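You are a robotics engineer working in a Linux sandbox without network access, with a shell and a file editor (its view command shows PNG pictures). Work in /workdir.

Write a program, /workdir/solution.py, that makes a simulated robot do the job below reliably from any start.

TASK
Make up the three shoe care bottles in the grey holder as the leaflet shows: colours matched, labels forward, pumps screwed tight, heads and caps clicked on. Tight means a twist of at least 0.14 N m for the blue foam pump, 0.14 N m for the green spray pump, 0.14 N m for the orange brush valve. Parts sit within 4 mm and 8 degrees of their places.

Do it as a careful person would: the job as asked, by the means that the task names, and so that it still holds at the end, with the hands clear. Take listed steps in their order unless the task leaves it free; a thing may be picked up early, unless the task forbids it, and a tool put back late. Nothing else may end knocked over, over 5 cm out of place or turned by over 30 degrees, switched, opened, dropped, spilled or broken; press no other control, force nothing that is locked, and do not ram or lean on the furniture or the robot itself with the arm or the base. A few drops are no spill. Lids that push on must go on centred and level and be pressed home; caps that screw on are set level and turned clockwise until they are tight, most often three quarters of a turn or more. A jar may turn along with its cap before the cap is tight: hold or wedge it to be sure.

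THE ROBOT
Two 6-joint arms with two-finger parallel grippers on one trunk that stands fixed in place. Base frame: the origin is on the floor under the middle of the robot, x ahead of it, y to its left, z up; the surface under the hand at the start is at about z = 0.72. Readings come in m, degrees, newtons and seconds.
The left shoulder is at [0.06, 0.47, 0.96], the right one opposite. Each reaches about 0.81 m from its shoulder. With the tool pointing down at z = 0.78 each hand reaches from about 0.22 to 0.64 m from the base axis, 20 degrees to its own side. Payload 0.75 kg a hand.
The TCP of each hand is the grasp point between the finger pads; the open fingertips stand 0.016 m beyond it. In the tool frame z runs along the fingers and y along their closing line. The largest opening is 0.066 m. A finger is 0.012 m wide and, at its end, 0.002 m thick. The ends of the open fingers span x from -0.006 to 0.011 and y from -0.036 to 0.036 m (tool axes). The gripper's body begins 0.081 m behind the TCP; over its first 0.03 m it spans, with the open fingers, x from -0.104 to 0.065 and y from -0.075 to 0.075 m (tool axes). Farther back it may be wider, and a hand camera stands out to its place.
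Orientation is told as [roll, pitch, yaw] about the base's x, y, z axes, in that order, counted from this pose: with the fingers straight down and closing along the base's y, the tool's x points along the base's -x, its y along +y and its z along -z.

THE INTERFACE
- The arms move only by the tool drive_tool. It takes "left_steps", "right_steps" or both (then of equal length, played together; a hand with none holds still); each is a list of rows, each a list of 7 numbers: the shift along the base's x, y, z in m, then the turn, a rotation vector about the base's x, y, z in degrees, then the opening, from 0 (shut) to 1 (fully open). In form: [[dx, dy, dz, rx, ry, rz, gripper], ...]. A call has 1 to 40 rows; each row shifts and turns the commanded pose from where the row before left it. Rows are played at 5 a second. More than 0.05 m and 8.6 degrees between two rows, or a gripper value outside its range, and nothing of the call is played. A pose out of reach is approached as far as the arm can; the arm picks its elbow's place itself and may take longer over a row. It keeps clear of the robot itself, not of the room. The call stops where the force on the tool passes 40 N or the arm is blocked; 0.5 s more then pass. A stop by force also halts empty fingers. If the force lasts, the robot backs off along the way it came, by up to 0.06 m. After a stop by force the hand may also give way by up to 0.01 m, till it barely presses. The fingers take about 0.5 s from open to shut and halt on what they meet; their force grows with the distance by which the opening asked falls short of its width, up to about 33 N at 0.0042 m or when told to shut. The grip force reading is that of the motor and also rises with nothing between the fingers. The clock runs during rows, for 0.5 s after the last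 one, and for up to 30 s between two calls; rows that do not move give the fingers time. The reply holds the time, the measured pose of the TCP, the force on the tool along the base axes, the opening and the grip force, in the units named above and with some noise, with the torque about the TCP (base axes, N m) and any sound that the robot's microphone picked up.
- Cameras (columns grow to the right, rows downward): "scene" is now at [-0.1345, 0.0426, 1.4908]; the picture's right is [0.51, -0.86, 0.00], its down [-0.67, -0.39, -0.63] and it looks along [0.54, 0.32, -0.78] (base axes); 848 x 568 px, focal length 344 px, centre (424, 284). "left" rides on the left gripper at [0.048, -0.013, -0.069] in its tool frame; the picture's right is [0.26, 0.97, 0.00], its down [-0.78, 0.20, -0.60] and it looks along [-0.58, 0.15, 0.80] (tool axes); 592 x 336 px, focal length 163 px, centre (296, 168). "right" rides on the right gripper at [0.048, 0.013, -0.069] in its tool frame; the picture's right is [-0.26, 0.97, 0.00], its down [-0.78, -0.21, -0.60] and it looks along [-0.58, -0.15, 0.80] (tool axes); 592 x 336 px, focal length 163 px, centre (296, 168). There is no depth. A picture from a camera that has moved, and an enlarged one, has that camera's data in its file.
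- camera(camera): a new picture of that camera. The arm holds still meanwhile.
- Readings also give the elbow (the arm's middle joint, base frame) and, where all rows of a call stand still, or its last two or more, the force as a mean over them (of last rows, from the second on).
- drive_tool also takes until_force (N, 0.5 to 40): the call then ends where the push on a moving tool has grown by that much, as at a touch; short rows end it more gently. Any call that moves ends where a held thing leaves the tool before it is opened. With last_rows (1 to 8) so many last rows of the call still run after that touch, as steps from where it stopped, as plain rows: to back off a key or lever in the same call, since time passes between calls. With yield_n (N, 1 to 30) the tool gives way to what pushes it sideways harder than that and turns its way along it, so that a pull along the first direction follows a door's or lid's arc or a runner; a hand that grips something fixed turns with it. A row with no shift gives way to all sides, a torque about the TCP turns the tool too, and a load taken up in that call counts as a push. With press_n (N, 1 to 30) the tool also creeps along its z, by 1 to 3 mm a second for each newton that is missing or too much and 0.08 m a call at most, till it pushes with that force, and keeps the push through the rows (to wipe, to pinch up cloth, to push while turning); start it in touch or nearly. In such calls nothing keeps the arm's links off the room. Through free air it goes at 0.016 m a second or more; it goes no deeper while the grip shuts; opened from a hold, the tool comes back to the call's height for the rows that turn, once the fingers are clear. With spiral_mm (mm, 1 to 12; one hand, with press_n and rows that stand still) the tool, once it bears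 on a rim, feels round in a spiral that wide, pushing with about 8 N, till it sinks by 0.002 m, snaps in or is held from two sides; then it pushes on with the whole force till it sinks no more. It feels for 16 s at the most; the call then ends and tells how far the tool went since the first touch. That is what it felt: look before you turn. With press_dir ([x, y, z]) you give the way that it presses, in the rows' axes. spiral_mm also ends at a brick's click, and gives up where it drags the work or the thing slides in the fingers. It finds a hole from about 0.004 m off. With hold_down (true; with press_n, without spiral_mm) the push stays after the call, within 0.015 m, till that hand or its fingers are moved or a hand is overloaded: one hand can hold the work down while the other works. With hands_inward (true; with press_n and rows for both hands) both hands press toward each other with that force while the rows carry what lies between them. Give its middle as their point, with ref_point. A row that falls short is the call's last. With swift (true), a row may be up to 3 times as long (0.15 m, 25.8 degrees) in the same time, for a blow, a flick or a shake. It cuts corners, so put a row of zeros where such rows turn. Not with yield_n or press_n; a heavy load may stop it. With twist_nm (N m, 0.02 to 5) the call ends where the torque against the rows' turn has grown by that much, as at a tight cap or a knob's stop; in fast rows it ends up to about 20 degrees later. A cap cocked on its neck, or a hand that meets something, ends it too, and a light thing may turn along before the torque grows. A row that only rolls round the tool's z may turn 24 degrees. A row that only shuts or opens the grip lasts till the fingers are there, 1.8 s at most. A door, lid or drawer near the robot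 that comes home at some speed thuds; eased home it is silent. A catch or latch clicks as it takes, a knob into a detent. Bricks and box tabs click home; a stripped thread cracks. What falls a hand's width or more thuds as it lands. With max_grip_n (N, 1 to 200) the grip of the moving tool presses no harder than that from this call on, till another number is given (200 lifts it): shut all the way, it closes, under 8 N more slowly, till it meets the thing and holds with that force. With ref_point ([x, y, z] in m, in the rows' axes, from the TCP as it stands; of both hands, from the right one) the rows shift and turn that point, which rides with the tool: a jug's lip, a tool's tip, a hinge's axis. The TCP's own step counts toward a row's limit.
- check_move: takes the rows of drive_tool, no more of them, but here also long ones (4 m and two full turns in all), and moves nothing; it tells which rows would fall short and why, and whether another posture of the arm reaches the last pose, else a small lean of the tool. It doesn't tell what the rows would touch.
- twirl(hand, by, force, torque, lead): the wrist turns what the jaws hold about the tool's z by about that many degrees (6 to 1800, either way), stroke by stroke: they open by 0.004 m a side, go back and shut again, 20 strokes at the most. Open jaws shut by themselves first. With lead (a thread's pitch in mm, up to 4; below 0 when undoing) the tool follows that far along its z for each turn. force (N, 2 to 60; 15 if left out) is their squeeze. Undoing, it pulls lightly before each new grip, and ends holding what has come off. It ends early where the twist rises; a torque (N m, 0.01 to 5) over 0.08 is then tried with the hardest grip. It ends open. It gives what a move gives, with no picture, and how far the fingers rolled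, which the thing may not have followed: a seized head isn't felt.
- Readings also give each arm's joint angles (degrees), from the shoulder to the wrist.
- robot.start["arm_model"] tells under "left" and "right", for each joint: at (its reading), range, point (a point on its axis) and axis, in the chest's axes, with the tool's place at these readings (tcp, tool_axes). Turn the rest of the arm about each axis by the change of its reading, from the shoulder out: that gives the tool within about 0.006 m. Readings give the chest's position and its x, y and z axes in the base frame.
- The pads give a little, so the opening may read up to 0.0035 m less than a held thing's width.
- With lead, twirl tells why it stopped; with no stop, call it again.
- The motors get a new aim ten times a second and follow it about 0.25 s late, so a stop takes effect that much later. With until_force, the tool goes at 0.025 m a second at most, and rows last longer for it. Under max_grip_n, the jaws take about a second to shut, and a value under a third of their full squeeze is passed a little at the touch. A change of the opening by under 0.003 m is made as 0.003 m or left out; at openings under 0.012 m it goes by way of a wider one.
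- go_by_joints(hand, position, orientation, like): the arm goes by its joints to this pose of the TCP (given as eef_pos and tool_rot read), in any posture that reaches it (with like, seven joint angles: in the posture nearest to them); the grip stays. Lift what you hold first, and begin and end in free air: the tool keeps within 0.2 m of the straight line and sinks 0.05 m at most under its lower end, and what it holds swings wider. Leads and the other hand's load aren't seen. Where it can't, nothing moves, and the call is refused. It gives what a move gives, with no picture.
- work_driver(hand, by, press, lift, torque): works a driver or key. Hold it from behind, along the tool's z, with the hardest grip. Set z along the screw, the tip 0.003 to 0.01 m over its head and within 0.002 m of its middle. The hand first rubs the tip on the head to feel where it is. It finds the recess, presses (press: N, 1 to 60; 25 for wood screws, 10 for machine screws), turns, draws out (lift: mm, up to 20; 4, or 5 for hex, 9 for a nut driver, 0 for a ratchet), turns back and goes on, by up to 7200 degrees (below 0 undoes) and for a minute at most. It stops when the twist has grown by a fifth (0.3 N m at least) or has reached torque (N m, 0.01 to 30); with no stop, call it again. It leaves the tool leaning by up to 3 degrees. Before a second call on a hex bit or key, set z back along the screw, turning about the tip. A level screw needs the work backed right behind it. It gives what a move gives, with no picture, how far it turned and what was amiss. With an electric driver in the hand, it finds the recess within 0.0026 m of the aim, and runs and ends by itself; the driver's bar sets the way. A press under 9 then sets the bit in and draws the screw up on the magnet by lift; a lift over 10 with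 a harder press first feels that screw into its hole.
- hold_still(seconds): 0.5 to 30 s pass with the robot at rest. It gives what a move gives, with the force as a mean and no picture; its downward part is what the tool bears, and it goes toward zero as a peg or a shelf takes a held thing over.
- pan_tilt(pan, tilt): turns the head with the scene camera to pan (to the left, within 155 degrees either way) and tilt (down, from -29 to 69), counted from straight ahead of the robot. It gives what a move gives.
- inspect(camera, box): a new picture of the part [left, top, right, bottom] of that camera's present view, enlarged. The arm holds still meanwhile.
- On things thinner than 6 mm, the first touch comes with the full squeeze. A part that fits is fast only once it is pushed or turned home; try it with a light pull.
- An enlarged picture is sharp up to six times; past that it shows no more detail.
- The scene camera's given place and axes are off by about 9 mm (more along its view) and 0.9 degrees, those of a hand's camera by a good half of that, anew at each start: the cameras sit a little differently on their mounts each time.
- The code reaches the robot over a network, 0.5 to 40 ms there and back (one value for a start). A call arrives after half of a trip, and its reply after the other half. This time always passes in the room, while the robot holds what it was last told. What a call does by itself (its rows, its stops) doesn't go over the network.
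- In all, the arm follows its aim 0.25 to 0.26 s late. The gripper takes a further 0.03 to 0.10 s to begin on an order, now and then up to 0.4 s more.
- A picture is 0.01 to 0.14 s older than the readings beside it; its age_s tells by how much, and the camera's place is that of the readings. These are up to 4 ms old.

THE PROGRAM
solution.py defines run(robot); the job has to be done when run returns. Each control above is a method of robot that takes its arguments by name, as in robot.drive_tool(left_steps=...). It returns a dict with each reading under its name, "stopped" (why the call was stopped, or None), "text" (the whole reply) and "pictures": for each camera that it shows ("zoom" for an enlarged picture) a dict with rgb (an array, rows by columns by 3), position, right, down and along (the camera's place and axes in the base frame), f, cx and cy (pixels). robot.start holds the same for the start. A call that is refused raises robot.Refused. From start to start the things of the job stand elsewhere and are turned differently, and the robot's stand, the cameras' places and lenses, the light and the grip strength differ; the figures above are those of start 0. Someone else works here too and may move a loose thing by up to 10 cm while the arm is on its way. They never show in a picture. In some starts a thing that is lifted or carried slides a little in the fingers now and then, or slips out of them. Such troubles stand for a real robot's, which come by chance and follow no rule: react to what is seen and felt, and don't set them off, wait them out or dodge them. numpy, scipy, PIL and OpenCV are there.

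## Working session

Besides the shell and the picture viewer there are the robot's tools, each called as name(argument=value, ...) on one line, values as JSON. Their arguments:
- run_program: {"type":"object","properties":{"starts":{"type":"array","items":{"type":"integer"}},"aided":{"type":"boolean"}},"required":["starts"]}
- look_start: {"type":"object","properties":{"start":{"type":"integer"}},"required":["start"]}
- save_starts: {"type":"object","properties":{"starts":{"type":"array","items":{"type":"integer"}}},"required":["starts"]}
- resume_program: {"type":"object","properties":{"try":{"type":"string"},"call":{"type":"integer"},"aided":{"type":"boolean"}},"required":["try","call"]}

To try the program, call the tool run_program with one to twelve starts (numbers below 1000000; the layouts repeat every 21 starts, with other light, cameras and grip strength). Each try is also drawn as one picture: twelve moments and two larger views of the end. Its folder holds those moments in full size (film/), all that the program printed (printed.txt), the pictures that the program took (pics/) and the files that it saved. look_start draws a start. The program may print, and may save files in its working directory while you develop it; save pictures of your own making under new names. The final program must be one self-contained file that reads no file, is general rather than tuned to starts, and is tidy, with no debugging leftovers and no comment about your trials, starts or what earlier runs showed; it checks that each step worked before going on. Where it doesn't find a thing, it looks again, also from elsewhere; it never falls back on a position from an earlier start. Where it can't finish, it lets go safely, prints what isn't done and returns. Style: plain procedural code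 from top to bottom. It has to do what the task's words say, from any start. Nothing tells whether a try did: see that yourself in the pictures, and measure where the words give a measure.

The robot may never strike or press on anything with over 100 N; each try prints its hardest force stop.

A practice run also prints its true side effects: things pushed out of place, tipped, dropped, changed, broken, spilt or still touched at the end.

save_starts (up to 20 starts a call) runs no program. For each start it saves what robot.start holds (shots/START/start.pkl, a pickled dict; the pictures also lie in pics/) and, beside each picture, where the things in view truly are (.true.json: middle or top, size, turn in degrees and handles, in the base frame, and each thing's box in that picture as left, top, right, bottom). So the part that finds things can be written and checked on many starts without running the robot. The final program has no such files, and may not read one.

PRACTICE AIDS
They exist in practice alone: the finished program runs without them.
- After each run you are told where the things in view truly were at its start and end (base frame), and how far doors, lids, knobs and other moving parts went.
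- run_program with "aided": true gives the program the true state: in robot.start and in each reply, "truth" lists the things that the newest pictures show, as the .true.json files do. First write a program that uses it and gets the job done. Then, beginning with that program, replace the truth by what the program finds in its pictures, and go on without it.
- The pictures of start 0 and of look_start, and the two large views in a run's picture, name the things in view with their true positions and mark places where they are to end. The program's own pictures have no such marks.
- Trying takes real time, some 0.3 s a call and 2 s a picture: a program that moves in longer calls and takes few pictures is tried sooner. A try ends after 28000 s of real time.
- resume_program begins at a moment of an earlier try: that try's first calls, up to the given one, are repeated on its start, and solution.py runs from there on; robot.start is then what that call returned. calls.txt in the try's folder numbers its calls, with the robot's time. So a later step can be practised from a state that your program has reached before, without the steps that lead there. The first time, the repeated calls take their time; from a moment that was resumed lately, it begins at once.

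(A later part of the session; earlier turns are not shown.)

```bash
cd /workdir && cat src/h_handle.py
```

```text
# ---------------------------------------------------------------- watching

def watch_places(cell, worker, part, points, tools):
    """Joint angles at which the idle hand's camera sees the points from the side, clear of the working hand at these poses."""
    arm, count, draw = other_arm(cell, worker), 8000, cell.random.uniform
    bearing, dip, distance = draw(-np.pi, np.pi, count), draw(5 * DEG, 55 * DEG, count), draw(0.2, 0.55, count)
    axes = about(2, bearing) @ about(1, np.pi / 2 + dip)
    askew = about(2, draw(-np.pi, np.pi, count)) @ about(0, draw(-0.45, 0.3, count)) @ about(1, draw(-0.3, 0.3, count))
    cameras = frame(points.mean(0) - axes[..., 2] * distance[:, None], axes @ askew)
    posts = cameras @ inverse(true_mount(arm))
    q = joints_to_reach(arm, posts)
    own = heading(points.mean(0) - (worker.tool @ true_mount(worker))[:3, 3])
    worth = (0.25 + np.abs(np.sin(bearing - own))) * np.cos(dip) / (0.25 + distance) * (1 - 0.06 * np.abs(q - arm.q).max(1))
    usable = np.flatnonzero((posture_room(arm, q) > 6 * DEG) & (posts[:, 2, 3] > 0.84) & (posts[:, 2, 2] < 0.1))
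    order = usable[np.argsort(-worth[usable])][:300]
    hand = hand_shape(worker.side, FULL_OPENING, 30)
    keep_off = obstacles(cell) + limb_bodies(worker) + [Record(pose=tool, solids=hand) for tool in [worker.tool, *tools]]
    screens = obstacles(cell, part, parent_of(cell, part)) + [hand_body(worker)] + limb_bodies(worker)
    options = []
    for k in order[hand_clearance(arm, posts[order], FULL_OPENING, keep_off, 0.8) > 0.9 * FAR][::3][:50]:
        lens = Record(**{**vars(arm.lens), "pose": cameras[k], "screens": [finger_body(posts[k], FULL_OPENING)]})
        options.append((worth[k] * clear_sight(lens, points, screens).mean() ** 2, k))
    log("watch", len(usable), *[np.array([w, int(bearing[k] / DEG), int(dip[k] / DEG), distance[k]]) for w, k in sorted(options)[::-1][:2]], "own", int(own / DEG))  #DBG
    return [q[k] for _, k in sorted(options)[::-1][:6]]


def post_watcher(cell, worker, part, points, tool):
    """Brings the idle hand to where it can watch the points while the other works its way to a pose and back."""
    arm = other_arm(cell, worker)
    for goal in watch_places(cell, worker, part, points, [tool, tool @ frame((0, 0, -BACK_OFF))]):
        if plan_path(cell, arm, goal, FULL_OPENING, persist=False) is not None:
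            travel(cell, arm, goal, FULL_OPENING, alone=False)
            refine(cell, [take_view(cell, arm)])
            return


def look_at(cell, part, worker, points=None):
    """Fits a part anew, seen from the working hand and from each other camera that has it in sight.

    Given points, the working hand's view too is enlarged, round them and the part. Returns whether
    the part shows where it is now thought to be.
    """
    shell = carry(part.pose, hull_points(part)[::3])
    framed = shell if points is None else np.vstack([points, shell])
    framed = framed.mean(0) + 1.25 * (framed - framed.mean(0))
    views = [take_view(cell, worker, None if points is None else framed)]
    for arm in (other_arm(cell, worker), None):
        near = arm is None or np.linalg.norm(arm.tool[:3, 3] - core(part)) < 0.6
        if near and clear_sight(lens_now(cell, arm), shell, obstacles(cell, part)).mean() > 0.25:
            views.append(take_view(cell, arm, framed))
    return refine(cell, views, [part]) and (part.share > 0.45 or part.expected < 20)


def look_closer(cell, part):
    """Brings a hand over a part to look at it."""
    points = carry(part.pose, hull_points(part)[::9])
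    arm, goal = viewpoint(cell, points, UP)
    travel(cell, arm, goal, FULL_OPENING)
    if not look_at(cell, part, arm, points):
        part.pose = None


def check_bench(cell):
    """Makes sure that the last views showed the parts on the table where they were."""
    for part in cell.parts:
        if flat_on_table(part) and part.expected > 60 and part.share < 0.15 and part.troubles < 2:
            part.pose, part.troubles = None, part.troubles + 1
            raise Trouble(f"the {part.name} is not where it was")


# ---------------------------------------------------------------- taking and putting down

def tool_for(arm, pose, like=None):
    """The tool pose that gives the load this pose; a round load is turned to keep the tool like another pose."""
    turns = np.arange(0, 360, 360 if arm.load.kind == "bottle" else 0.25) * DEG
    tools = pose @ frame(axes=about(2, turns)) @ inverse(arm.in_hand)
    return tools[np.einsum("nij,ij->n", tools[:, :3, :3], (arm.tool if like is None else like)[:3, :3]).argmax()]


def way_room(cell, arm, part, tools, opening):
    """How far the hand keeps from everything but the part at these poses; below 0 if it cannot reach them."""
    if posture_room(arm, joints_to_reach(arm, tools)).min() < 0:
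        return -1.0
    return hand_clearance(arm, tools, opening, obstacles(cell, part), TABLE_Z - 3 * MM, 0.15).min()


def best_opening(cell, arm, part, tools, width):
    """The opening that shares the room best between a part and what stands round it."""
    openings = np.minimum(width + np.arange(4, 21, 1.5) * MM, FULL_OPENING)
    rooms = np.array([(way_room(cell, arm, part, tools, opening),
                       1.5 * hand_clearance(arm, tools, opening, [part], 0, 0).min() - 1 * MM) for opening in openings])
    return openings[np.exp(-rooms.clip(-0.02) / (2 * MM)).sum(1).argmin()]


def check_approach(cell, plan, tools_at, opening, room):
    """Looks at the part that the hand is coming for, and makes sure that the plan still holds."""
    part = plan.part
    if not look_at(cell, part, plan.arm):
        part.pose = None
        raise Trouble(f"the {part.name} is not where it was")
    check_bench(cell)
    now = way_room(cell, plan.arm, part, tools_at(np.arange(4) * 0.015), opening)
    log("room", round(room / MM, 1), round(now / MM, 1), "opening", round(opening / MM, 1))  #DBG
    if now < min(room - (1 + part.troubles) * MM, 1.5 * MM):
        raise Trouble(f"there is less room round the {part.name} than it seemed")


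def grasp(cell, plan):
    """Closes the fingers on a part as planned."""
    arm, part = plan.arm, plan.part

    def tools_at(back):
        return part.pose @ plan.hold @ frame(np.multiply.outer(back, plan.way))

    part.failed.append(tools_at(0))
    opening = best_opening(cell, arm, part, tools_at(np.arange(4) * 0.015), plan.width)
    room = way_room(cell, arm, part, tools_at(np.arange(4) * 0.015), opening)
    travel(cell, arm, joints_to_reach(arm, tools_at(BACK_OFF)), opening)
    if not flat_on_table(part):
        post_watcher(cell, arm, part, carry(part.pose, hull_points(part)[::5]), tools_at(0))
    check_approach(cell, plan, tools_at, opening, room)
    way_back = tools_at(BACK_OFF)
    near = (22 * MM - carry(inverse(plan.hold), part.skin)[:, 2].min()).clip(0.015, 0.05)
    try:
        move_straight(cell, arm, tools_at(near))
        check_approach(cell, plan, tools_at, opening, room)
        settle(cell, arm, tools_at(near), PAD, 1.2 * MM, 0.35, 4)
        part.handled = True
        stopped = move_straight(cell, arm, tools_at(0), 0.007, free=False)
        short = np.linalg.norm(carry(arm.tool, PAD) - carry(tools_at(0), PAD))
        if stopped or short > 7 * MM or not settle(cell, arm, tools_at(0), PAD, min(1 + 0.4 * part.troubles, 2) * MM):
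            raise Trouble(f"the fingers met something at the {part.name}")
        log("at grip", tw(twist_between(tools_at(0), arm.tool)))  #DBG
        set_opening(cell, arm, 0, max_grip_n=200)
        if not plan.width - 5 * MM < arm.width < plan.width + 2.5 * MM:
            set_opening(cell, arm, opening)
            raise Trouble(f"the fingers missed the {part.name}")
    except Trouble:
        move_straight(cell, arm, way_back, free=False)
        raise
    arm.load, arm.in_hand, arm.grip_width = part, gripped(part, inverse(arm.tool) @ part.pose), arm.width


def take(cell, plan):
    """Takes a part as planned and lifts it free; a part that does not come along is let go where it was."""
    arm, part = plan.arm, plan.part
    grasp(cell, plan)
    down, lift = arm.tool, max(lift_for(part, obstacles(cell, part)), 0.04) * UP if plan.lift is None else plan.lift
    stopped = move_straight(cell, arm, shifted(down, lift), free=False)
    seen = look_at(cell, part, arm)
    log("in hand", tw(twist_between(inverse(plan.hold), arm.in_hand)), part.share, part.expected)  #DBG
    compare(cell, "lifted", [part])  #DBG
    if stopped or not (seen or arm.grip_width > THIN):
        move_straight(cell, arm, shifted(down, 2 * MM * UP), 0.007, free=False)
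        let_go(cell, arm)
        raise Trouble(f"the {part.name} did not come free")
    part.failed.pop()


def hover(cell, arm, pose, height, like, points):
    """Carries the load to a height above a pose, with the other hand watching it and the points there."""
    part = arm.load
    travel(cell, arm, joints_to_reach(arm, tool_for(arm, shifted(pose, height * UP), like)))
    post_watcher(cell, arm, part, points, tool_for(arm, pose))
    look_at(cell, part, arm, points)
    compare(cell, "hover", [part])  #DBG


def let_go(cell, arm):
    """Lets the arm's push go, opens the fingers and draws the hand back."""
    part = arm.load
    push_down(cell, arm, arm.q, 0)
    opening = best_opening(cell, arm, part, arm.tool @ frame(np.outer(np.arange(4) * 0.015, -UP)), arm.width + 1.5 * MM)
    arm.load = None
    set_opening(cell, arm, opening)
    move_straight(cell, arm, arm.tool @ frame((0, 0, -BACK_OFF)), free=False)


def push_down(cell, arm, q, force):
    """Aims the joints beyond the angles q by as much as makes the load bear straight down with a force."""
    chain = links(arm, q)
    torques = joint_loads(chain, carry(chain.tool, arm.in_hand[:3, 3]), -force * UP)
    middle, band = dead_band(arm, q)
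    aim = middle + torques / STIFFNESS + band * np.clip(torques / 0.3, -1, 1)
    return play(cell, arm, np.array([(arm.aim + aim) / 2, aim, aim, aim]))


def put_down(cell, plan):
    """Sets the load down on the table."""
    arm, part = plan.arm, plan.arm.load
    hover(cell, arm, plan.pose, 0.03, plan.tool, carry(plan.pose, hull_points(part)[::5]))
    check_bench(cell)
    move_straight(cell, arm, tool_for(arm, shifted(plan.pose, 10 * MM * UP)))
    look_at(cell, part, arm, carry(plan.pose, hull_points(part)[::5]))
    move_straight(cell, arm, tool_for(arm, shifted(plan.pose, -2.5 * MM * UP)), 0.005, free=False)
    log("put down", tw(twist_between(plan.pose, part.pose))[:3], round(angle_between(plan.pose[:3, 2], part.pose[:3, 2]) / DEG, 1))  #DBG
    let_go(cell, arm)
    part.pose = at_rest(part, part.pose)
    if not look_at(cell, part, arm):
        part.pose = None
    compare(cell, "put", [part])  #DBG


# ---------------------------------------------------------------- fitting parts
# The stages on each kind's way to its seat, in mm above it: the height at which it is lined up, how
# closely, the place on its axis that counts, the height to which it is lowered, and the one that it must pass.
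STAGES = dict(bottle=[(37, 0.7, 0, 26, 29.5), (26, None, 0, -3, 2)], pump=[(84, 2.5, -64, 68, 73), (16, 0.9, 0, 2, 8.5)],
              head=[(15, 0.7, 0, 3, 10.6)], cap=[(36, 1.8, 0, 13, 17), (11.5, 0.8, 0, -1, 6.5)])
SEATED_BELOW = dict(bottle=3.5 * MM, pump=9.5 * MM, head=11 * MM, cap=7 * MM)
MOUTH = dict(bottle=(21, 33, 46), pump=(18, -3, 21), head=(18, -28, 22), cap=(18, -8, 42))
PITCH = 3 * MM
COLLAR = GRIP_PLACES["pump"][0][1] * MM


def mouth_of(cell, part):
    """Points round the place where a part meets its seat."""
    half, low, high = MOUTH[part.kind]
    return carry(seat_of(cell, part), corners((0, 0, (low + high) / 2), (half, half, (high - low) / 2)) * MM)


def off_seat(cell, part, end=0.0):
    """How far a place on a part's axis is beside and above its place on the seat, and how far the part leans."""
    local = inverse(seat_of(cell, part)) @ part.pose
    miss = carry(local, end * UP) - end * UP
    return Record(beside=np.hypot(*miss[:2]), above=miss[2], lean=angle_between(local[:3, 2], UP), turn=heading(local[:3, 0]))


def judge(cell, part):
    """Notes from where a part is whether it rests on its seat, and whether it is fitted there."""
    off = off_seat(cell, part)
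    forward = part.kind != "bottle" or (part.oriented and abs(off.turn) < 6 * DEG)
    leeway = 2.5 if part.fastened and part.kind != "bottle" else 1
    part.seated = forward and max(off.beside / (3 * MM), off.lean / (6 * DEG)) < leeway and abs(off.above) < SEATED_BELOW[part.kind]
    part.fastened = part.seated and (part.fastened or part.kind == "bottle")
    part.fitted = part.fastened and off.above < (2.5 if part.kind == "pump" else 3.5) * MM
    part.proud = max(off.above, 0) * (part.kind == "head")


def line_up(cell, arm, above, within, end):
    """Brings the load to a height above its seat, with a place on its axis plumb over it. Returns whether it could."""
    part = arm.load
    for attempt in range(6):
        goal = tool_for(arm, seat_of(cell, part, above))
        if way_room(cell, arm, part, np.array([goal, tool_for(arm, seat_of(cell, part))]), arm.width) < -1 * MM:
            return False
        miss = twist_between(arm.tool, goal)
        if np.linalg.norm(miss[:3]) > 4 * MM or np.linalg.norm(miss[3:]) > 2 * DEG:
            move_straight(cell, arm, goal, 0.007)
        settle(cell, arm, goal, carry(arm.in_hand, end * UP), 0.7 * within, 0.3)
        seen, off = look_at(cell, part, arm, mouth_of(cell, part)), off_seat(cell, part, end)
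        log("line up", round(off.beside / MM, 2), round(off.above / MM, 1), round(off.lean / DEG, 2), seen)  #DBG
        if seen and off.beside < within * (1 + 0.15 * attempt) and off.lean < (1.8 + 0.2 * attempt) * DEG:
            return True
    return False


def lower_into_seat(cell, arm):
    """Takes the load through its stages. Returns whether it went all the way.

    A head or a cap that has gone down counts as there even unseen, since lifting it would lift the bottle.
    """
    part = arm.load
    for above, within, end, down_to, past in STAGES[part.kind]:
        if within and not line_up(cell, arm, above * MM, within * MM, end * MM):
            return False
        compare(cell, "lined", [part])  #DBG
        move_straight(cell, arm, tool_for(arm, seat_of(cell, part, down_to * MM)), 0.004, free=False)
        seen, off = look_at(cell, part, arm, mouth_of(cell, part)), off_seat(cell, part)
        log("lowered", down_to, round(off.beside / MM, 2), round(off.above / MM, 1), round(off.lean / DEG, 2), seen)  #DBG
        if not (seen or part.kind in KINDS[2:]) or off.above > past * MM or off.lean > 7 * DEG:
            return False
    return True


def press_home(cell, arm):
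    """Pushes a head or a cap down, harder and harder till it is heard to snap on, and then once more."""
    part = arm.load

    def push(force):
        level = seat_of(cell, part, np.clip(off_seat(cell, part).above, 0, SEATED_BELOW[part.kind]))
        push_down(cell, arm, joints_to_reach(arm, tool_for(arm, level)), force)
        log("press", force, round(off_seat(cell, part).beside / MM, 2), round(off_seat(cell, part).above / MM, 1), cell.snapped)  #DBG

    for force in range(4, 19, 2):
        push(force)
        if cell.snapped:
            push(min(force + 3, 10))
            return True
    return False


def plan_stroke(cell, pump):
    """The arm, and its holds on the collar 4 degrees apart, for the best clockwise stroke."""
    bodies, best = obstacles(cell, pump, parent_of(cell, pump)), Record(merit=0)
    headings = -np.arange(0, 720, 4) * DEG
    for arm, lean in itertools.product(cell.arms, np.array([0, 10, -10, 15, -15, 20, -20, 25, -25, 30, -30, 35, 40, 50]) * DEG):
        holds = tool_pose(11 * MM * UP, headings, lean) @ frame(-PAD)
        tools = frame(pump.pose[:3, 3]) @ holds
        q = joints_to_reach(arm, np.stack([tools, tools @ frame((0, 0, -BACK_OFF))]))
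        good = (posture_room(arm, q).min(0) > 4 * DEG) & np.r_[True, np.abs(np.diff(q[0], axis=0)).max(1) < 9 * DEG]
        if good.sum() * 4 > best.merit:
            good[good] = hand_clearance(arm, tools[good], COLLAR + 10 * MM, bodies) > 4 * MM
        run = max(np.split(np.arange(len(good)), np.flatnonzero(~good)), key=len)[1:]
        run = run[max(len(run) - 46, 0) // 2:][:46]
        merit = 4 * len(run) * np.cos(lean) ** 4
        if merit > best.merit:
            best = Record(merit=merit, arm=arm, holds=holds[run])
    if best.merit < 15:
        raise Trouble(f"there is no room to turn the {pump.name}")
    return best


def wring(cell, arm, pump, path):
    """Turns on step by step, and tells whether the collar resists with well over the twist that is asked."""
    twists = []
    for q in path:
        play(cell, arm, np.tile(led_aims(arm, q[None])[0], (3, 1)))
        twists.append((arm.torque + np.cross(arm.tool[:3, 3] - core(pump), arm.force))[2])
        if np.sum(np.array(twists) > 0.24) > 1:
            break
    log("wring", np.array(twists))  #DBG
    return np.sum(np.array(twists) > 0.19) > 1


def screw_tight(cell, pump):
    """Turns a pump that rests on its bottle, stroke by stroke, till it is down and tight."""
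    stroke = plan_stroke(cell, pump)
    arm, resisted, turned = stroke.arm, False, 0.0
    log("STROKE", arm.name, len(stroke.holds) * 4, round(stroke.merit))  #DBG
    start = frame(pump.pose[:3, 3]) @ stroke.holds[0] @ frame((0, 0, -BACK_OFF))
    travel(cell, arm, joints_to_reach(arm, start), COLLAR + 10 * MM)
    look_at(cell, pump, arm)
    rest = np.clip(off_seat(cell, pump).above, 0, 2 * PITCH)
    move_straight(cell, arm, frame(seat_of(cell, pump, rest)[:3, 3]) @ stroke.holds[0], free=False)
    for _ in range(30):
        pump.pose = seat_of(cell, pump, max(rest - PITCH * turned / 360, 0))
        tools = frame(pump.pose[:3, 3]) @ stroke.holds
        settle(cell, arm, tools[0], PAD, 1.1 * MM, 0.5)
        set_opening(cell, arm, 0, max_grip_n=28)
        gripping = abs(arm.width - COLLAR) < 4 * MM
        path = joints_to_reach(arm, shifted(tools, np.outer(np.linspace(0, -1.2 * MM, len(tools)), UP)))
        doubt = gripping and (resisted or turned > 800)
        tight = doubt and wring(cell, arm, pump, path[1:7])
        if gripping and not tight:
            aims = led_aims(arm, path[min(7 if doubt else 1, len(path) - 1):])[0]
            resisted = play(cell, arm, np.vstack([aims, aims[-1], aims[-1]]), twist_nm=0.2) is not None
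        reached = np.abs(path - arm.q).sum(1).argmin()
        turned += 4 * reached
        log("stroke", 4 * reached, turned, resisted, tight, round(arm.width / MM, 1))  #DBG
        set_opening(cell, arm, COLLAR + 10 * MM)
        if tight or not gripping or turned > 1500:
            break
        follow(cell, arm, joints_to_reach(arm, np.vstack([tools[reached::-2], tools[:1]])))
    move_straight(cell, arm, arm.tool @ frame((0, 0, -BACK_OFF)), free=False)
    seen = look_at(cell, pump, arm, mouth_of(cell, pump))
    log("screwed", seen, round(off_seat(cell, pump).above / MM, 1))  #DBG
    compare(cell, "screwed", [pump])  #DBG
    pump.fastened = tight
    if seen:
        judge(cell, pump)
    if not pump.fitted:
        raise Trouble(f"the {pump.name} did not screw down tight")


def leave_on_seat(cell, arm):
    """Lets go of a part that is on its seat, and looks whether it sits."""
    part = arm.load
    above = np.clip(off_seat(cell, part).above, 0, SEATED_BELOW[part.kind])
    let_go(cell, arm)
    part.pose = seat_of(cell, part, above)
    seen = look_at(cell, part, arm, mouth_of(cell, part))
    off = off_seat(cell, part); log("SEATED", part.name, seen, round(part.share, 2), round(off.beside / MM, 2), round(off.above / MM, 1), round(off.lean / DEG, 2))  #DBG
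    compare(cell, "placed", [part])  #DBG
    if seen:
        judge(cell, part)
    if not seen or not (part.seated if part.kind == "pump" else part.fitted):
        raise Trouble(f"the {part.name} does not sit right")


def fit_part(cell, plan):
    """Puts the load on its seat, and presses it on if it snaps."""
    arm, part = plan.arm, plan.part
    part.failed.append(plan.tool)
    hover(cell, arm, seat_of(cell, part), RISE[part.kind], plan.tool, mouth_of(cell, part))
    checkpoint(cell, "hover " + part.name)  #DBG
    cell.snapped = False
    for attempt in itertools.count():
        if lower_into_seat(cell, arm):
            break
        move_straight(cell, arm, shifted(arm.tool, max(RISE[part.kind] - off_seat(cell, part).above, 0.005) * UP), free=False)
        if not look_at(cell, part, arm, mouth_of(cell, part)) or attempt == 3:
            raise Trouble(f"the {part.name} would not go home")
    part.fastened = part.kind in KINDS[2:] and press_home(cell, arm)
    leave_on_seat(cell, arm)


def press_again(cell, part):
    """Presses on a head or a cap that rests on its seat. One that takes the hardest push in silence is on already."""
    plan = plan_press(cell, part)
    grasp(cell, plan)
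    cell.snapped = False
    press_home(cell, plan.arm)
    part.fastened = True
    leave_on_seat(cell, plan.arm)
```

```bash
cd /workdir && cat src/f_plan.py | sed -n 1,300p
```

```text
# ---------------------------------------------------------------- clearance

PAD = np.array([3.2, 0, 12]) * MM
FAR = 20 * MM
GAP = 3.5 * MM
BACK_OFF = 0.065

# The robot keeps its hands from behind and below this edge, a little off its own deck.
DECK_FRONT, DECK_TOP = 0.19, 0.835

# What else stands at the bench, in the holder's axes (mm): cloth, tray, tin, tub, the dryer with its
# handle and plug, and the things along the walls.
BENCH = [((54, -104, 0), (300, 152, 3.5)), ((-160, 276, 0), (34, 474, 23)), ((152, -250, 0), (232, -170, 27)),
         ((105, 190, 0), (280, 315, 64)), ((55, -800, 10), (420, -303, 330)), ((85, -800, 320), (420, -290, 600)),
         ((22, -334, 57), (55, -321, 71)), ((22, -334, 189), (55, -321, 203)), ((108, -303, 0), (160, -282, 45)),
         ((55, 345, 0), (240, 490, 45)), ((260, -290, 0), (500, 520, 240)), ((-200, 490, 0), (500, 800, 110))]
BENCH_DRUMS = [(102, -180, (0, 26, 38)), (22, -327.3, (57, 203, 6.5))]


def bench(holder):
    bodies = [thing("bench", pose=holder.pose, solids=[block(low, high)]) for low, high in BENCH]
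    return bodies + [thing("bench", pose=holder.pose @ frame((x * MM, y * MM, 0)), solids=[drum(*size)])
                     for x, y, size in BENCH_DRUMS]


def skin(solids, spacing):
    """Points spread over the faces of some solids, and twice as closely along their edges."""
    points = []
    for piece in solids:
        hull = ConvexHull(piece.points)
        for triangle, normal, others in zip(piece.points[hull.simplices], hull.equations[:, :3], hull.neighbors):
            count = int(4 * np.linalg.norm(np.ptp(triangle, axis=0)) / spacing) + 1
            shares = np.array([(i, j, count - i - j) for i in range(count + 1) for j in range(count + 1 - i)])
            on_edge = np.any((shares == 0) & (hull.equations[others, :3] @ normal < 0.9), axis=1)
            points.append(np.c_[shares / count @ triangle, np.where(np.any(shares == count, axis=1), 0, 2 - on_edge)])
    points = np.vstack(points)
    points = points[np.argsort(points[:, 3], kind="stable")]
    cells = np.round(points[:, :3] / spacing * np.where(points[:, 3:] < 2, 2, 1))
    return points[np.unique(np.c_[cells, points[:, 3] < 2], axis=0, return_index=True)[1], :3]


def hand_skin(side):
    """Points on a shut hand, how each moves as it opens, and the margin that each is to keep."""
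    end, knuckle, *rest = hand_shape(side, 0)[2:]
    finger = np.vstack([end.points, skin([end], 7 * MM), skin([knuckle], 11 * MM)])
    rest = np.vstack([skin(rest[:3], 15 * MM), skin(rest[3:4], 11 * MM), skin(rest[4:], 25 * MM)])
    points = np.vstack([finger, finger * (1, -1, 1), rest])
    slide = np.outer(np.repeat([0.5, -0.5, 0], [len(finger), len(finger), len(rest)]), (0, 1, 0))
    outermost = np.unique(np.vstack([piece.points for piece in hand_shape(side, 0.045)]), axis=0)
    return Record(points=points, slide=slide, outermost=outermost, margins=np.interp(points[:, 2], (-0.15, -0.07, 0.016), (4 * MM, 2.5 * MM, 0.3 * MM)))


def obstacles(cell, *but):
    return [body for body in placed(cell) + cell.bench if body not in but]


def clearance(points, bodies, margins=0.0, floor=TABLE_Z):
    """For each set of points, how far it keeps from the table and the bodies, up to FAR."""
    flat = points.reshape(-1, 3)
    least = flat[:, 2] - floor
    reach = FAR + np.max(margins)
    if len(flat):
        columns = flat.T.copy()
        low, high = columns.min(1), columns.max(1)
    for body in bodies if len(flat) else []:
        extent = carry(body.pose, hull_points(body))
        start, end = extent.min(0) - reach, extent.max(0) + reach
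        if np.any(start > high) or np.any(end < low):
            continue
        near = np.flatnonzero((columns[2] < end[2]) & (columns[1] > start[1]) & (columns[1] < end[1]))
        near = near[(columns[0, near] > start[0]) & (columns[0, near] < end[0])]
        local = carry(inverse(body.pose), flat[near])
        for piece in body.solids:
            least[near] = np.minimum(least[near], (piece.planes[:, :3] @ local.T + piece.planes[:, 3:]).max(0))
    return np.minimum((least.reshape(points.shape[:-1]) - margins).min(-1), FAR)


def hand_clearance(arm, tools, openings, bodies, floor=TABLE_Z, caution=1.0):
    openings, hand = np.broadcast_to(openings, len(tools)), arm.skin
    return np.concatenate([clearance(carry(tools[k:k + 100], hand.points + openings[k:k + 100, None, None] * hand.slide),
                                     bodies, caution * hand.margins, floor) for k in range(0, len(tools) or 1, 100)])


def snag(part, shifts, bodies):
    """How far the shifts would drive a part into the bodies, beyond what it touches already."""
    points = carry(part.pose, part.skin)
    depths = np.zeros(len(shifts))
    for body in bodies:
        rooms = clearance(points + np.vstack([np.zeros(3), shifts])[:, None], [body], floor=0)
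        depths = np.maximum(depths, min(rooms[0], 0) - rooms[1:])
    return depths


def posture_room(arm, q):
    """How far the joints are from their stops, the hand's cameras from the forearm, and the hand from the deck (as an angle)."""
    chain = links(arm, q)
    cameras = carry(chain.tool, np.array([(-111, 0, -130), (-74, 0, -145), (66, 0, -95)]) * MM) - chain.places[..., 3:4, :]
    outermost = carry(chain.tool, arm.skin.outermost)
    off_deck = np.maximum(outermost[..., 0] - DECK_FRONT, outermost[..., 2] - DECK_TOP).min(-1)
    return np.minimum.reduce([joint_room(q), angle_between(cameras, -chain.axes[..., 3:4, :]).min(-1) - 22 * DEG, off_deck * DEG / (2 * MM)])


# ---------------------------------------------------------------- choosing grips
# A hold is the tool's pose in a part's own axes. A part that cannot go straight to its seat is
# put down at a free spot on the table and taken afresh from there.

SEAT_HEIGHT = dict(bottle=5.7 * MM, pump=89 * MM, head=28.3 * MM, cap=18.3 * MM)
PARENT = dict(pump="bottle", head="pump", cap="pump")
RISE = dict(bottle=0.05, pump=0.09, head=0.03, cap=0.045)
RELAY_COST = 2.5

# The angles from upright at which a part may be put down, the best first.
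SET_DOWN_TILTS = dict(bottle=[0], pump=[90, 70, 110, 45, 135], head=[0, 90, 25, 115, 180], cap=[0, 90, 20, 115, 180])

# Where the pads may take a part: height on its axis and width (mm), cost, and whether it can be fitted so.
GRIP_PLACES = dict(bottle=[(56, 42, 0, True), (72, 42, 0.6, True)],
                   pump=[(9.5, 35.2, 0, True), (-10, 12.8, 1.5, False), (-32, 4.4, 3, False)],
                   head=[(9, 20.6, 0, True)], cap=[(26, 34.4, 0, True)])

# Where it may be pinched in a tight place: range of heights and width (mm), the angle by which the
# closing line is turned towards the axis, how much more or less that may be, and the room (mm) forfeited.
PINCH_PLACES = dict(bottle=[(92, 98, 23.4, 0, 3, 0)], head=[(5, 15, 20.6, 0, 25, 0)], cap=[(14, 36, 34.4, 0, 25, 0)],
                    pump=[(3, 15, 35.2, 0, 15, 0), (-12, -5, 12.8, 0, 15, 0.5), (-48, -25, 4.4, 0, 15, 1),
                          (-57, -48, 4.4, 0, 15, 2.5), (13, 13, 26, 90, 10, 1.2), (31, 37, 6, 0, 15, 1.5)])


def part_named(cell, kind, colour):
    return next(part for part in cell.parts if (part.kind, part.colour) == (kind, colour))


def parent_of(cell, part):
    return part_named(cell, PARENT[part.kind], part.colour) if part.kind in PARENT else cell.holder


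def seat_of(cell, part, above=0.0):
    """Where a part is to end, or a height above that."""
    parent = parent_of(cell, part)
    base = parent.pose if parent.fitted or parent is cell.holder else seat_of(cell, parent)
    across = 0.075 * (1 - COLOURS.index(part.colour)) if part.kind == "bottle" else 0
    return base @ frame((0, across, SEAT_HEIGHT[part.kind] + above))


def fixtures(cell):
    return [body for body in obstacles(cell) if body.fitted or not body.colour]


def stacks_to_come(cell, part):
    """Stand-ins for what will be in the holder by the time that this part is fitted."""
    kinds = KINDS[:KINDS.index(part.kind) + 1]
    return [Record(pose=seat_of(cell, other), solids=other.solids) for other in cell.parts
            if other.kind in kinds and other is not part and not other.fitted]


def grips_of(part, arm):
    """The usual holds on a part, by grip and by the headings round it that are alike."""
    faces, turns = (range(0, 360, 90), [0]) if part.kind == "bottle" else ([0], range(0, 360, 15))
    rows = [(height * MM, width * MM, cost + 0.8 * (lean < 0), fits, lean * DEG, face * DEG)
            for height, width, cost, fits in GRIP_PLACES[part.kind] for lean in range(-140, 141, 10) for face in faces]
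    height, width, cost, fits, lean, face = map(np.array, zip(*rows))
    holds = tool_pose(np.outer(height, UP)[:, None], face[:, None] + np.array(turns) * DEG, lean[:, None]) @ frame(-PAD)
    keep = hand_clearance(arm, holds[:, 0], width + 2 * GAP, [thing(part.kind, part.colour, frame())], -1) > 1.5 * MM
    return Record(holds=holds[keep], width=width[keep], cost=cost[keep], fits=fits[keep])


def gripped(part, in_hand):
    """A part's pose in the hand, once the closing fingers have centred it and turned it square."""
    axis, height = in_hand[:3, 2], carry(inverse(in_hand), PAD)[2]
    lengthwise = abs(axis[1]) > 0.7
    centre = carry(in_hand, UP * (13 * MM if lengthwise else height))
    square = swing(axis, axis * ((0, 1, 0) if lengthwise else (1, 0, 1)))
    if part.kind == "bottle" and height < 87 * MM:
        face = square @ in_hand[:3, np.abs(in_hand[1, :2]).argmin()]
        square = swing(face, face * (1, 0, 1)) @ square
    return motion(np.r_[0, -centre[1], 0, turn_vector(square)], centre) @ in_hand


def hold_costs(arm, grips, pose, rise, bodies=None, wanted=True):
    """What it costs to come in, take a part at this pose and lift it (or the reverse), by grip and heading.

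    Without bodies only the arm's reach counts.
    """
    tools = pose @ grips.holds
    q = joints_to_reach(arm, np.stack([tools, tools @ frame((0, 0, -BACK_OFF)), shifted(tools, rise * UP)]))
    room = np.where(np.abs(q - q[0]).max((0, -1)) < 40 * DEG, posture_room(arm, q).min(0), -1)
    slope = np.abs(tools[..., 2, 1])
    costs = 1.5 * np.exp(-room.clip(0) / (6 * DEG)) + 0.8 * (1 + tools[..., 2, 2]) + 3 * slope ** 2 + grips.cost[:, None]
    alive = np.nonzero((room > 2.5 * DEG) & (tools[..., 2, 2] < 0.1) & (slope < 0.75) & np.reshape(wanted, (-1, 1)))
    least = np.full(len(alive[0]), FAR)
    for back, lift in ((0, 0), (1, 0), (0.25, 0), (0.6, 0), (0, 0.3), (0, 1)) if bodies is not None else ():
        moved = shifted(tools[alive] @ frame((0, 0, -back * BACK_OFF)), lift * rise * UP)
        openings = grips.width[alive[0]] + (0 if lift else 2 * GAP)
        least = np.minimum(least, hand_clearance(arm, moved, openings, bodies, TABLE_Z - 1.5 * MM) - 3 * MM * back)
        alive, least = tuple(index[least > 0] for index in alive), least[least > 0]
    result = np.full(costs.shape, np.inf)
    result[alive] = costs[alive] + 2.5 * np.exp(-least / (2.5 * MM))
    return result


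def lift_for(part, bodies):
    """How far a part has to be lifted to come free; 0 if something is over it."""
    heights = np.arange(1, 11) * 0.01
    free = (clearance(carry(part.pose, part.skin) + np.outer(heights, UP)[:, None], bodies) > 0) & (heights > 0.035)
    count = free.argmax() + 1 if free.any() else 4
    return heights[count - 1] if snag(part, np.outer(heights[:count], UP), bodies).max() < 3 * MM else 0


def pick_costs(cell, part, bodies):
    """The costs of the usual holds on a part where it lies; holds like those that failed cost more."""
    lift = lift_for(part, bodies)
    costs = np.array([hold_costs(arm, part.grips, part.pose, lift, bodies, lift > 0) for arm in cell.arms])
    return costs + 2.0 * likeness(part.pose @ part.grips.holds, part.failed)


def likeness(tools, others):
    """For each tool pose, roughly how many of the others are like it."""
    return sum(np.exp(-np.sum(((tools - other)[..., :3, :] * (3, 3, 3, 70)) ** 2, axis=(-1, -2))) for other in others)


def best_hold(cell, grips, start, end, pose):
    """The plan with the cheapest arm and grip that serve at both ends, given the hold costs there."""
    total = start.min(2) + end.min(2)
    arm, grip = np.unravel_index(total.argmin(), total.shape)
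    return Record(cost=total[arm, grip], arm=cell.arms[arm], hold=grips.holds[grip, start[arm, grip].argmin()],
                  width=grips.width[grip], way=-UP, lift=None, final=False,
                  pose=pose, tool=pose @ grips.holds[grip, end[arm, grip].argmin()])


def free_spots(cell, part, bodies, tilt):
    """Poses on the open table in which a part could be put down, by spot and turn, and a cost for each."""
    spots = carry(cell.holder.pose, np.mgrid[-0.175:0:0.025, -0.46:0.25:0.025, 0:1].reshape(3, -1).T)
    axes = about(2, np.arange(0, 360, 30 if tilt % 180 else 15 if part.kind == "bottle" else 360) * DEG) @ about(1, tilt * DEG)
    centre = part.solids[0].middle
    poses = frame(spots[:, None] + ((centre - hull_points(part)) @ axes[0, 2]).max() * UP - axes @ centre, axes)
    room = clearance(spots[:, None] + np.vstack([ring(0.008, 0.04, 16), ring(0.008, 0.02, 8)]), bodies, floor=0)[:, None]
    tail = carry(poses, np.outer((0.6, 1), UP) * hull_points(part)[:, 2].min())
    tail[..., 2] = TABLE_Z + 0.0175
    clear = (room > -8 * MM) & (clearance(tail, bodies, floor=0) > 12 * MM)
    return poses, np.where(clear, 1 - room / FAR, np.inf)


def plan_relay(cell, part, grips, start, end, bodies, best):
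    """A plan, if there is a better one than the best so far, that takes a part to a free spot.

    start has the costs of the grips where the part lies, end those of its usual grips at its seat.
    """
    for rank, tilt in enumerate(SET_DOWN_TILTS[part.kind]):
        if best.cost > 20 or not rank:
            poses, costs = free_spots(cell, part, bodies, tilt)
            best = best_spot(cell, part, grips, start, end, bodies, best, poses, costs + 1.5 * rank)
    return best


def best_spot(cell, part, grips, start, end, bodies, best, poses, costs):
    """Tries the most promising of some set-down poses, and returns the better of their plans and the best so far."""
    spots = poses[:, 0, :3, 3]
    distances = np.array([np.linalg.norm(spots[:, :2] - arm.shoulder[:2], axis=1) for arm in cell.arms])
    strain = (np.maximum(distances - 0.48, 0) / 0.1) ** 2 + (np.maximum(0.27 - distances, 0) / 0.04) ** 2
    merit = costs.min(1) + 0.5 * np.linalg.norm(spots - core(part), axis=1)
    merit += sum((strain + np.minimum(each.min((1, 2)), 50)[:, None]).min(0) for each in (start, end))
    options = []
    for _ in range(6):
        spot = merit.argmin()
        merit[np.linalg.norm(spots - spots[spot], axis=1) < 0.06] = np.inf
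        options += [(poses[spot, k], costs[spot, k]) for k in np.flatnonzero(np.isfinite(costs[spot]))]

    def by_way_of(pose, cost, around):
        stages = (grips, pose, start), (part.grips, at_rest(part, pose), end)
        down, up = (np.array([hold_costs(arm, these, there, 0.04, around, np.isfinite(each).any(1))
                              for arm, each in zip(cell.arms, other_end)]) for these, there, other_end in stages)
        plan = best_hold(cell, grips, start, down, pose)
        plan.cost += cost + RELAY_COST + min(best_hold(cell, part.grips, up, end, pose).cost, 20)
        return plan

    bounds = [by_way_of(*option, None).cost for option in options]
    for tried, k in enumerate(np.argsort(bounds)[:24]):
        if bounds[k] + 0.7 < best.cost and (tried < 8 or best.cost > 20):
            best = min(best, by_way_of(*options[k], bodies), key=lambda plan: plan.cost)
    return best


def seat_costs(cell, part, bodies):
    seat = seat_of(cell, part)
    costs = np.array([hold_costs(arm, part.grips, seat, RISE[part.kind], bodies, part.grips.fits) for arm in cell.arms])
    return costs + 2.0 * likeness(seat @ part.grips.holds, part.failed)


def plan_move(cell, part, bodies, due, keep_clear):
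    """How to take a part by a usual grip, to its seat if it is due and else to a free spot."""
    start, best = pick_costs(cell, part, bodies), Record(cost=np.inf)
    if not np.isfinite(start).any():
        return best
    to_come = stacks_to_come(cell, part)
    end = seat_costs(cell, part, bodies if due else fixtures(cell) + to_come)
    if due:
        best = best_hold(cell, part.grips, start, end, seat_of(cell, part))
        best.final = True
        if best.cost < RELAY_COST + start.min() + end.min() + 1.5 or not np.isfinite(end).any():
            return best
```

```bash
cd /workdir && cat src/f_plan.py | sed -n 300,580p
```

```text
            return best
    return plan_relay(cell, part, part.grips, start, end, obstacles(cell, part) + to_come + keep_clear, best)


def pinches(place, genes):
    """The holds, openings and ways out that rows of numbers from 0 to 1 stand for, and a toll for odd ones."""
    low, high, width, across, most_skew, forfeit = place
    spread = 2 * genes.T - 1
    height, skew, lean = low + genes[:, 0] * (high - low), spread[1] * most_skew, spread[2] * (45 if across else 180)
    pads = PAD + np.c_[2.7 * spread[3], 0 * skew, 2.3 * spread[4]] * MM
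    holds = frame(np.outer(height * MM, UP), about(2, spread[5] * 2 * np.pi) @ about(0, (across + skew) * DEG))
    holds = holds @ tool_pose(12.5 * MM * UP * bool(across), np.pi * (spread[9] > 0), lean * DEG) @ frame(-pads)
    ways = unit(np.c_[spread[6], 0.4 * spread[7], -np.ones(len(genes))])
    toll = forfeit + 0.6 * spread[1] ** 2 + 0.25 * (spread[3] ** 2 + spread[4] ** 2) + 0.2 * (spread[6] ** 2 + spread[7] ** 2)
    return holds, (width / np.cos(skew * DEG) + 3 + 12 * genes[:, 8]) * MM, ways, toll * MM


def pinch_merits(arm, part, place, genes, bodies, to_beat):
    """How much room each pinch has on its way in and out, less its tolls."""
    holds, openings, ways, toll = pinches(place, genes)
    tools = part.pose @ holds
    outs = np.einsum("nij,nj->ni", tools[:, :3, :3], ways)
    q = joints_to_reach(arm, np.stack([tools, shifted(tools, outs * BACK_OFF)]))
    reach = np.where(np.abs(q[1] - q[0]).max(1) < 40 * DEG, posture_room(arm, q).min(0), -1)
    room = np.where((reach > 1.5 * DEG) & (outs[:, 2] > 0.2) & (tools[:, 2, 2] < 0.1), 7 * MM, -1.0)
    toll = toll + 2 * MM * np.exp(-reach.clip(0) / (2 * DEG)) + 1.5 * MM * likeness(tools, part.failed)
    for back in (0, 0.065, 0.015, 0.03, 0.006, 0.046):
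        k = np.flatnonzero(room - toll > to_beat)
        moved = shifted(tools[k], outs[k] * back)
        room[k] = np.minimum(room[k], hand_clearance(arm, moved, openings[k], bodies, TABLE_Z - 3 * MM, 0.15) - 0.03 * back)
        if back < 0.04:
            room[k] = np.minimum(room[k], 2 * hand_clearance(arm, moved, openings[k], [part], 0, 0) - 2 * MM)
    k = np.flatnonzero(room - toll > to_beat)
    depths = snag(part, np.vstack([outs[k] * back for back in (0.015, 0.035, 0.065)]), bodies).reshape(3, -1).max(0)
    return room - toll - np.bincount(k, 2 * np.maximum(depths - 0.7 * MM, 0), len(room))


def best_pinch(cell, part, bodies):
    """Breeds pinches, for each arm and each place on a part, and returns the one with the most room."""
    best = Record(merit=-1.0)
    near = [body for body in bodies if np.linalg.norm(np.clip(core(part), *np.percentile(
        carry(body.pose, hull_points(body)), (0, 100), axis=0)) - core(part)) < 0.3]
    for place, arm in itertools.product(PINCH_PLACES[part.kind], cell.arms):
        if best.merit > (6 - place[5]) * MM:
            continue
        genes = cell.random.uniform(size=(5000, 10))
        merits = pinch_merits(arm, part, place, genes, near, -0.02)
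        for scale in 0.24 * 0.86 ** np.arange(18):
            order = np.argsort(-merits)[:25]
            if merits[order[0]] < max(best.merit, -0.004) - 0.08 * scale:
                break
            young = np.repeat(genes[order], 12, axis=0)
            young = np.clip(young + cell.random.normal(size=young.shape) * scale * (1, 1, 0.17, 1, 1, 0.13, 1, 1, 1, 0.3), 0, 1)
            genes = np.vstack([genes[order], young])
            merits = np.r_[merits[order], pinch_merits(arm, part, place, young, near, max(merits[order[-1]], -0.02))]
        if merits.max() > best.merit:
            holds, _, ways, _ = pinches(place, genes[merits.argmax(), None])
            best = Record(merit=merits.max(), arm=arm, hold=holds[0], way=ways[0], width=place[2] * MM)
    return best


def plan_set_down(cell, part, arm, in_hand, width, keep_clear=()):
    """How to take a part, held like this, to a free spot."""
    holds = frame(axes=about(2, np.arange(0, 360, 360 if part.kind == "bottle" else 15) * DEG)) @ inverse(in_hand)
    grips = Record(holds=holds[None], width=np.array([width]), cost=np.zeros(1))
    start = np.array([np.full((1, len(holds)), 0 if each is arm else np.inf) for each in cell.arms])
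    to_come = stacks_to_come(cell, part)
    end = seat_costs(cell, part, fixtures(cell) + to_come)
    return plan_relay(cell, part, grips, start, end, obstacles(cell, part) + to_come + list(keep_clear), Record(cost=np.inf))


def plan_pinch(cell, part, pinch, keep_clear):
    """How to draw a part out of a tight place by a pinch, and take it to a free spot."""
    plan = plan_set_down(cell, part, pinch.arm, gripped(part, inverse(pinch.hold)), pinch.width, keep_clear)
    plan.hold, plan.way, plan.lift = pinch.hold, pinch.way, (part.pose @ pinch.hold)[:3, :3] @ pinch.way * BACK_OFF
    return plan


def swept_hands(part, plan):
    """The hand at the places where a plan needs room, as bodies."""
    solids = hand_shape(plan.arm.side, plan.width + 2 * GAP, 4)
    tools = [part.pose @ plan.hold @ frame(plan.way * back) for back in (0, 0.03, BACK_OFF)]
    tools += [plan.tool @ frame((0, 0, -back)) for back in (0, 0.03, BACK_OFF)] if getattr(plan, "final", False) else []
    lifted = [Record(pose=shifted(part.pose, height * UP), solids=part.solids) for height in (0.01, 0.025)]
    return [Record(pose=tool, solids=solids) for tool in tools] + lifted


def plan_for(cell, part, due, waiting=(), keep_clear=()):
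    """The next move towards taking a part, as a plan: its own, or that of a loose part in its way. None if there is none."""
    bodies, fixed, keep_clear = obstacles(cell, part), fixtures(cell), list(keep_clear)
    plan = plan_move(cell, part, bodies, due, keep_clear)
    plan.part = part
    if plan.cost < 12:
        return plan

    def clear_for(wish):
        swept = swept_hands(part, wish)
        rooms = {other: clearance(carry(other.pose, other.skin)[None], swept, floor=0)[0]
                 for other in bodies if other not in fixed and other not in waiting}
        for other in sorted(rooms, key=rooms.get) if len(waiting) < 2 else []:
            move = rooms[other] < 2 * MM and plan_for(cell, other, False, [*waiting, part], keep_clear + swept)
            if move:
                return move

    wish = plan_move(cell, part, fixed, due, keep_clear)
    move = wish.cost < min(plan.cost - 2, 20) and clear_for(wish)
    if move or plan.cost < 20:
        return move or plan
    pinch, wish = best_pinch(cell, part, bodies), None
    if pinch.merit < 4 * MM:
        wish = best_pinch(cell, part, fixed)
        move = wish.merit > pinch.merit + 1 * MM and clear_for(wish)
    log("PINCH", part.name, round(pinch.merit / MM, 1), wish and round(wish.merit / MM, 1))  #DBG
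    if not move and pinch.merit > -(3 + min(part.troubles, 4)) * MM:
        plan = min(plan, plan_pinch(cell, part, pinch, keep_clear), key=lambda each: each.cost)
        plan.part = part
    return move or (plan if np.isfinite(plan.cost) else None)


def plan_press(cell, part):
    """How to take hold of a head or a cap that rests on its seat, to press it on."""
    costs = seat_costs(cell, part, obstacles(cell, part))
    plan = best_hold(cell, part.grips, costs, costs, part.pose)
    if not np.isfinite(plan.cost):
        raise Trouble("there is no way to take the " + part.name)
    plan.part = part
    return plan


def hemmed_in(cell, part):
    """Whether a part lies over the holder, or would be hard to take once the holder fills."""
    to_come = stacks_to_come(cell, part)
    room = clearance(carry(part.pose, part.skin)[None], to_come, 0.1, 0)[0] + 0.1
    if room < 8 * MM or room > 0.11:
        return room < 8 * MM
    now, later = (pick_costs(cell, part, fixtures(cell) + more).min() for more in ([], to_come))
    return later > now + 1.5 or (later > 4 and room < 0.07)


def next_move(cell):
    """The part to move next and its plan, if any: parts that the bottles would hem in first, then the leaflet's steps in order."""
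    loose = [part for part in cell.parts if not part.fitted]
    due = [part for part in loose if part.kind == loose[0].kind]
    early = [part for part in loose if part not in due and part.troubles < 4 and hemmed_in(cell, part)]
    for part in early + sorted(due, key=lambda part: part.troubles):
        plan = plan_for(cell, part, part in due)
        if plan:
            return plan.part, plan
    return min(due, key=lambda part: part.troubles), None


# ---------------------------------------------------------------- choosing paths

def raised(arm, q, angle):
    """The joints with the hand lifted from the shoulder, and still pointing the same way."""
    tool, stiff = links(arm, q).tool, q - angle * (np.arange(6) == 1)
    lifted = joints_for(arm, frame(links(arm, stiff).places[3] + tool[:3, 2] * HAND_LENGTH, tool[:3, :3]))
    return np.clip(lifted, JOINT_LOW, JOINT_HIGH) if np.abs(lifted - q).max() < 50 * DEG else stiff


def efforts(nodes):
    """How long the joints take from each node to the next."""
    return np.abs(np.diff(nodes, axis=0) * (1, 1.4, 1, 0.45, 0.6, 0.3)).max(1) + 1e-6


def through(arm, nodes, fine):
    """Joint angles along straight lines through the nodes: close enough to check, or spaced as rows."""
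    nodes = np.array(nodes)
    marks = np.r_[0, np.cumsum(efforts(nodes))]
    pace = (2.4 if arm.load is not None else 3.4) * DEG
    shares = np.linspace(0, 1, int(marks[-1] / DEG) + 2) if fine else eased(int(marks[-1] / pace) + 3)
    path = np.array([np.interp(shares * marks[-1], marks, joint) for joint in nodes.T]).T
    if arm.load is not None and arm.load.kind == "bottle" and arm.load.pose[2, 2] > 0.9:
        path[:-1] = keep_upright(arm, path[:-1])
    return path


def keep_upright(arm, path):
    """The path with the hand turned about the wrist so that its load stands plumb."""
    tools = true_tool(arm, path)
    tilts = Rotation.from_rotvec(np.cross((tools @ arm.in_hand)[:, :3, 2], UP)).as_matrix()
    return joints_to_reach(arm, frame(carry(tools, (0, 0, -HAND_LENGTH)), tilts @ tools[:, :3, :3]) @ frame((0, 0, HAND_LENGTH)))


def path_rooms(arm, path, opening, bodies):
    """The clearance of hand, load and forearm at each point of a path, and how far the hand has come there."""
    chain, tools = links(arm, path + arm.state[ZEROS]), true_tool(arm, path)
    forearm = np.linspace(chain.places[:, 2], chain.places[:, 3], 8, axis=1)
    rooms = np.minimum(hand_clearance(arm, tools, opening, bodies), clearance(forearm, bodies, 0.04))
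    if arm.load is not None:
        rooms = np.minimum(rooms, clearance(carry(tools @ arm.in_hand, arm.load.skin), bodies))
    steps = np.linalg.norm(np.diff(tools[:, :3, 3], axis=0), axis=1) + 0.1 * np.abs(np.diff(path, axis=0)).max(1)
    return rooms, np.r_[0, np.cumsum(steps)]


def ways_out(arm, q, opening, bodies):
    """Short lists of nodes that lead from q into the open, the roomiest first."""
    tool, ways = links(arm, q).tool, []
    sideways = about(2, np.arange(8) * np.pi / 4)[:, :, 0]
    for direction in [-tool[:3, 2], UP, *sideways, *unit(sideways + UP)]:
        for length in (0.03, 0.08):
            node = joints_for(arm, shifted(tool, direction * length))
            if np.abs(node - q).max() < 40 * DEG and posture_room(arm, node) > 0:
                rooms, gone = path_rooms(arm, through(arm, [q, node], True), opening, bodies)
                ways.append((rooms[-1] + 3 * min(rooms.min() - rooms[0], 0) + 0.002 * direction[2], node))
    ways.sort(key=lambda way: -way[0])
    return [[node, raised(arm, node, angle * DEG)] for _, node in ways[:3] for angle in (8, 22)]


def route_merit(arm, nodes, opening, bodies):
    """0 if the way through the nodes keeps well clear of the bodies, and the less the tighter it is."""
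    path, fine = (through(arm, nodes, each) for each in (False, True))
    posture = posture_room(arm, fine)
    if np.abs(np.diff(np.vstack([arm.q, path]), axis=0)).max() > 25 * DEG or posture.min() < min(posture[0], posture[-1], 0) - DEG:
        return -np.inf
    rooms, gone = path_rooms(arm, fine, opening, bodies)
    wanted = np.minimum(0.9 * FAR, np.minimum(rooms[0] + 0.15 * gone, rooms[-1] + 0.15 * (gone[-1] - gone))) - 1 * MM
    return 0.0 if np.all(rooms >= wanted) else (rooms - np.minimum(wanted, 3 * MM)).min() + 0.05 * (rooms - wanted).min() - 20 * MM


def exposure(cell, arm, nodes):
    """How long and how high a way carries the load, and how far from the middle of the open table."""
    shares = np.linspace(0.1, 0.9, 5)[:, None, None]
    tools = true_tool(arm, nodes[:-1] + shares * np.diff(nodes, axis=0))
    places = carry(inverse(cell.holder.pose) @ tools @ arm.in_hand, arm.load.solids[0].middle)
    harm = np.maximum(places[..., 2], 0.07) + 0.4 * np.abs(places[..., 0] + 0.09) + 3 * np.maximum(-0.14 - places[..., 0], 0)
    return harm.mean(0) @ efforts(nodes)


def safer_way(cell, arm, nodes, opening, bodies):
    """Shifts the nodes of a clear way bit by bit so that a fall of the load would do less harm."""
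    longest = efforts(nodes).argmax()
    nodes = np.insert(nodes, longest + 1, nodes[longest:longest + 2].mean(0), axis=0)
    least, checks = exposure(cell, arm, nodes), 0
    for _ in range(300):
        k, trial = cell.random.integers(1, len(nodes) - 1), nodes.copy()
        drawn = np.array([1, 4, 1]) * cell.random.exponential(size=3) ** 2
        near = drawn @ nodes[k - 1:k + 2] / drawn.sum()
        trial[k] = joints_for(arm, shifted(links(arm, near).tool, cell.random.normal(size=3) * 0.02))
        if checks < 50 and np.abs(trial[k] - near).max() < 15 * DEG and exposure(cell, arm, trial) < 0.985 * least:
            checks += 1
            if route_merit(arm, trial, opening, bodies) == 0:
                nodes, least = trial, exposure(cell, arm, trial)
    return nodes


def plan_path(cell, arm, goal, opening, persist=True):
    """A clear path of joint angles to the goal, which keeps a held bottle upright. None if there is none."""
    other = other_arm(cell, arm)
    bodies = obstacles(cell, arm.load) + [hand_body(other, 20)] + limb_bodies(other)
    angles = (19, 30) if any(part.pose is None for part in cell.parts) else (0, 5, 11, 19, 30)
    pairs = sorted(itertools.product(angles, repeat=2), key=lambda pair: max(pair) + sum(pair))

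    def routes():
        for first, last in pairs:
            yield [raised(arm, arm.q, first * DEG), raised(arm, goal, last * DEG)]
        if persist:
            outs, ins = ([[raised(arm, q, 15 * DEG)]] + ways_out(arm, q, opening, bodies) for q in (arm.q, goal))
            for between in ([], [rest_joints(arm)]):
                yield from (out + between + back[::-1] for out in outs for back in ins)

    best, best_merit = None, -22 * MM if persist else -1 * MM
    for route in routes():
        nodes = np.array([arm.q, *route, goal])
        merit = route_merit(arm, nodes, opening, bodies)
        if merit > best_merit:
            best, best_merit = nodes, merit
        if merit == 0:
            break
    if best_merit == 0 and arm.load is not None and angles[0] == 0:
        best = safer_way(cell, arm, best, opening, bodies)
    return None if best is None else through(arm, best, False)


def rest_joints(arm):
    return joints_for(arm, tool_pose((0.28, 0.5 * arm.side, 1.03)))
```

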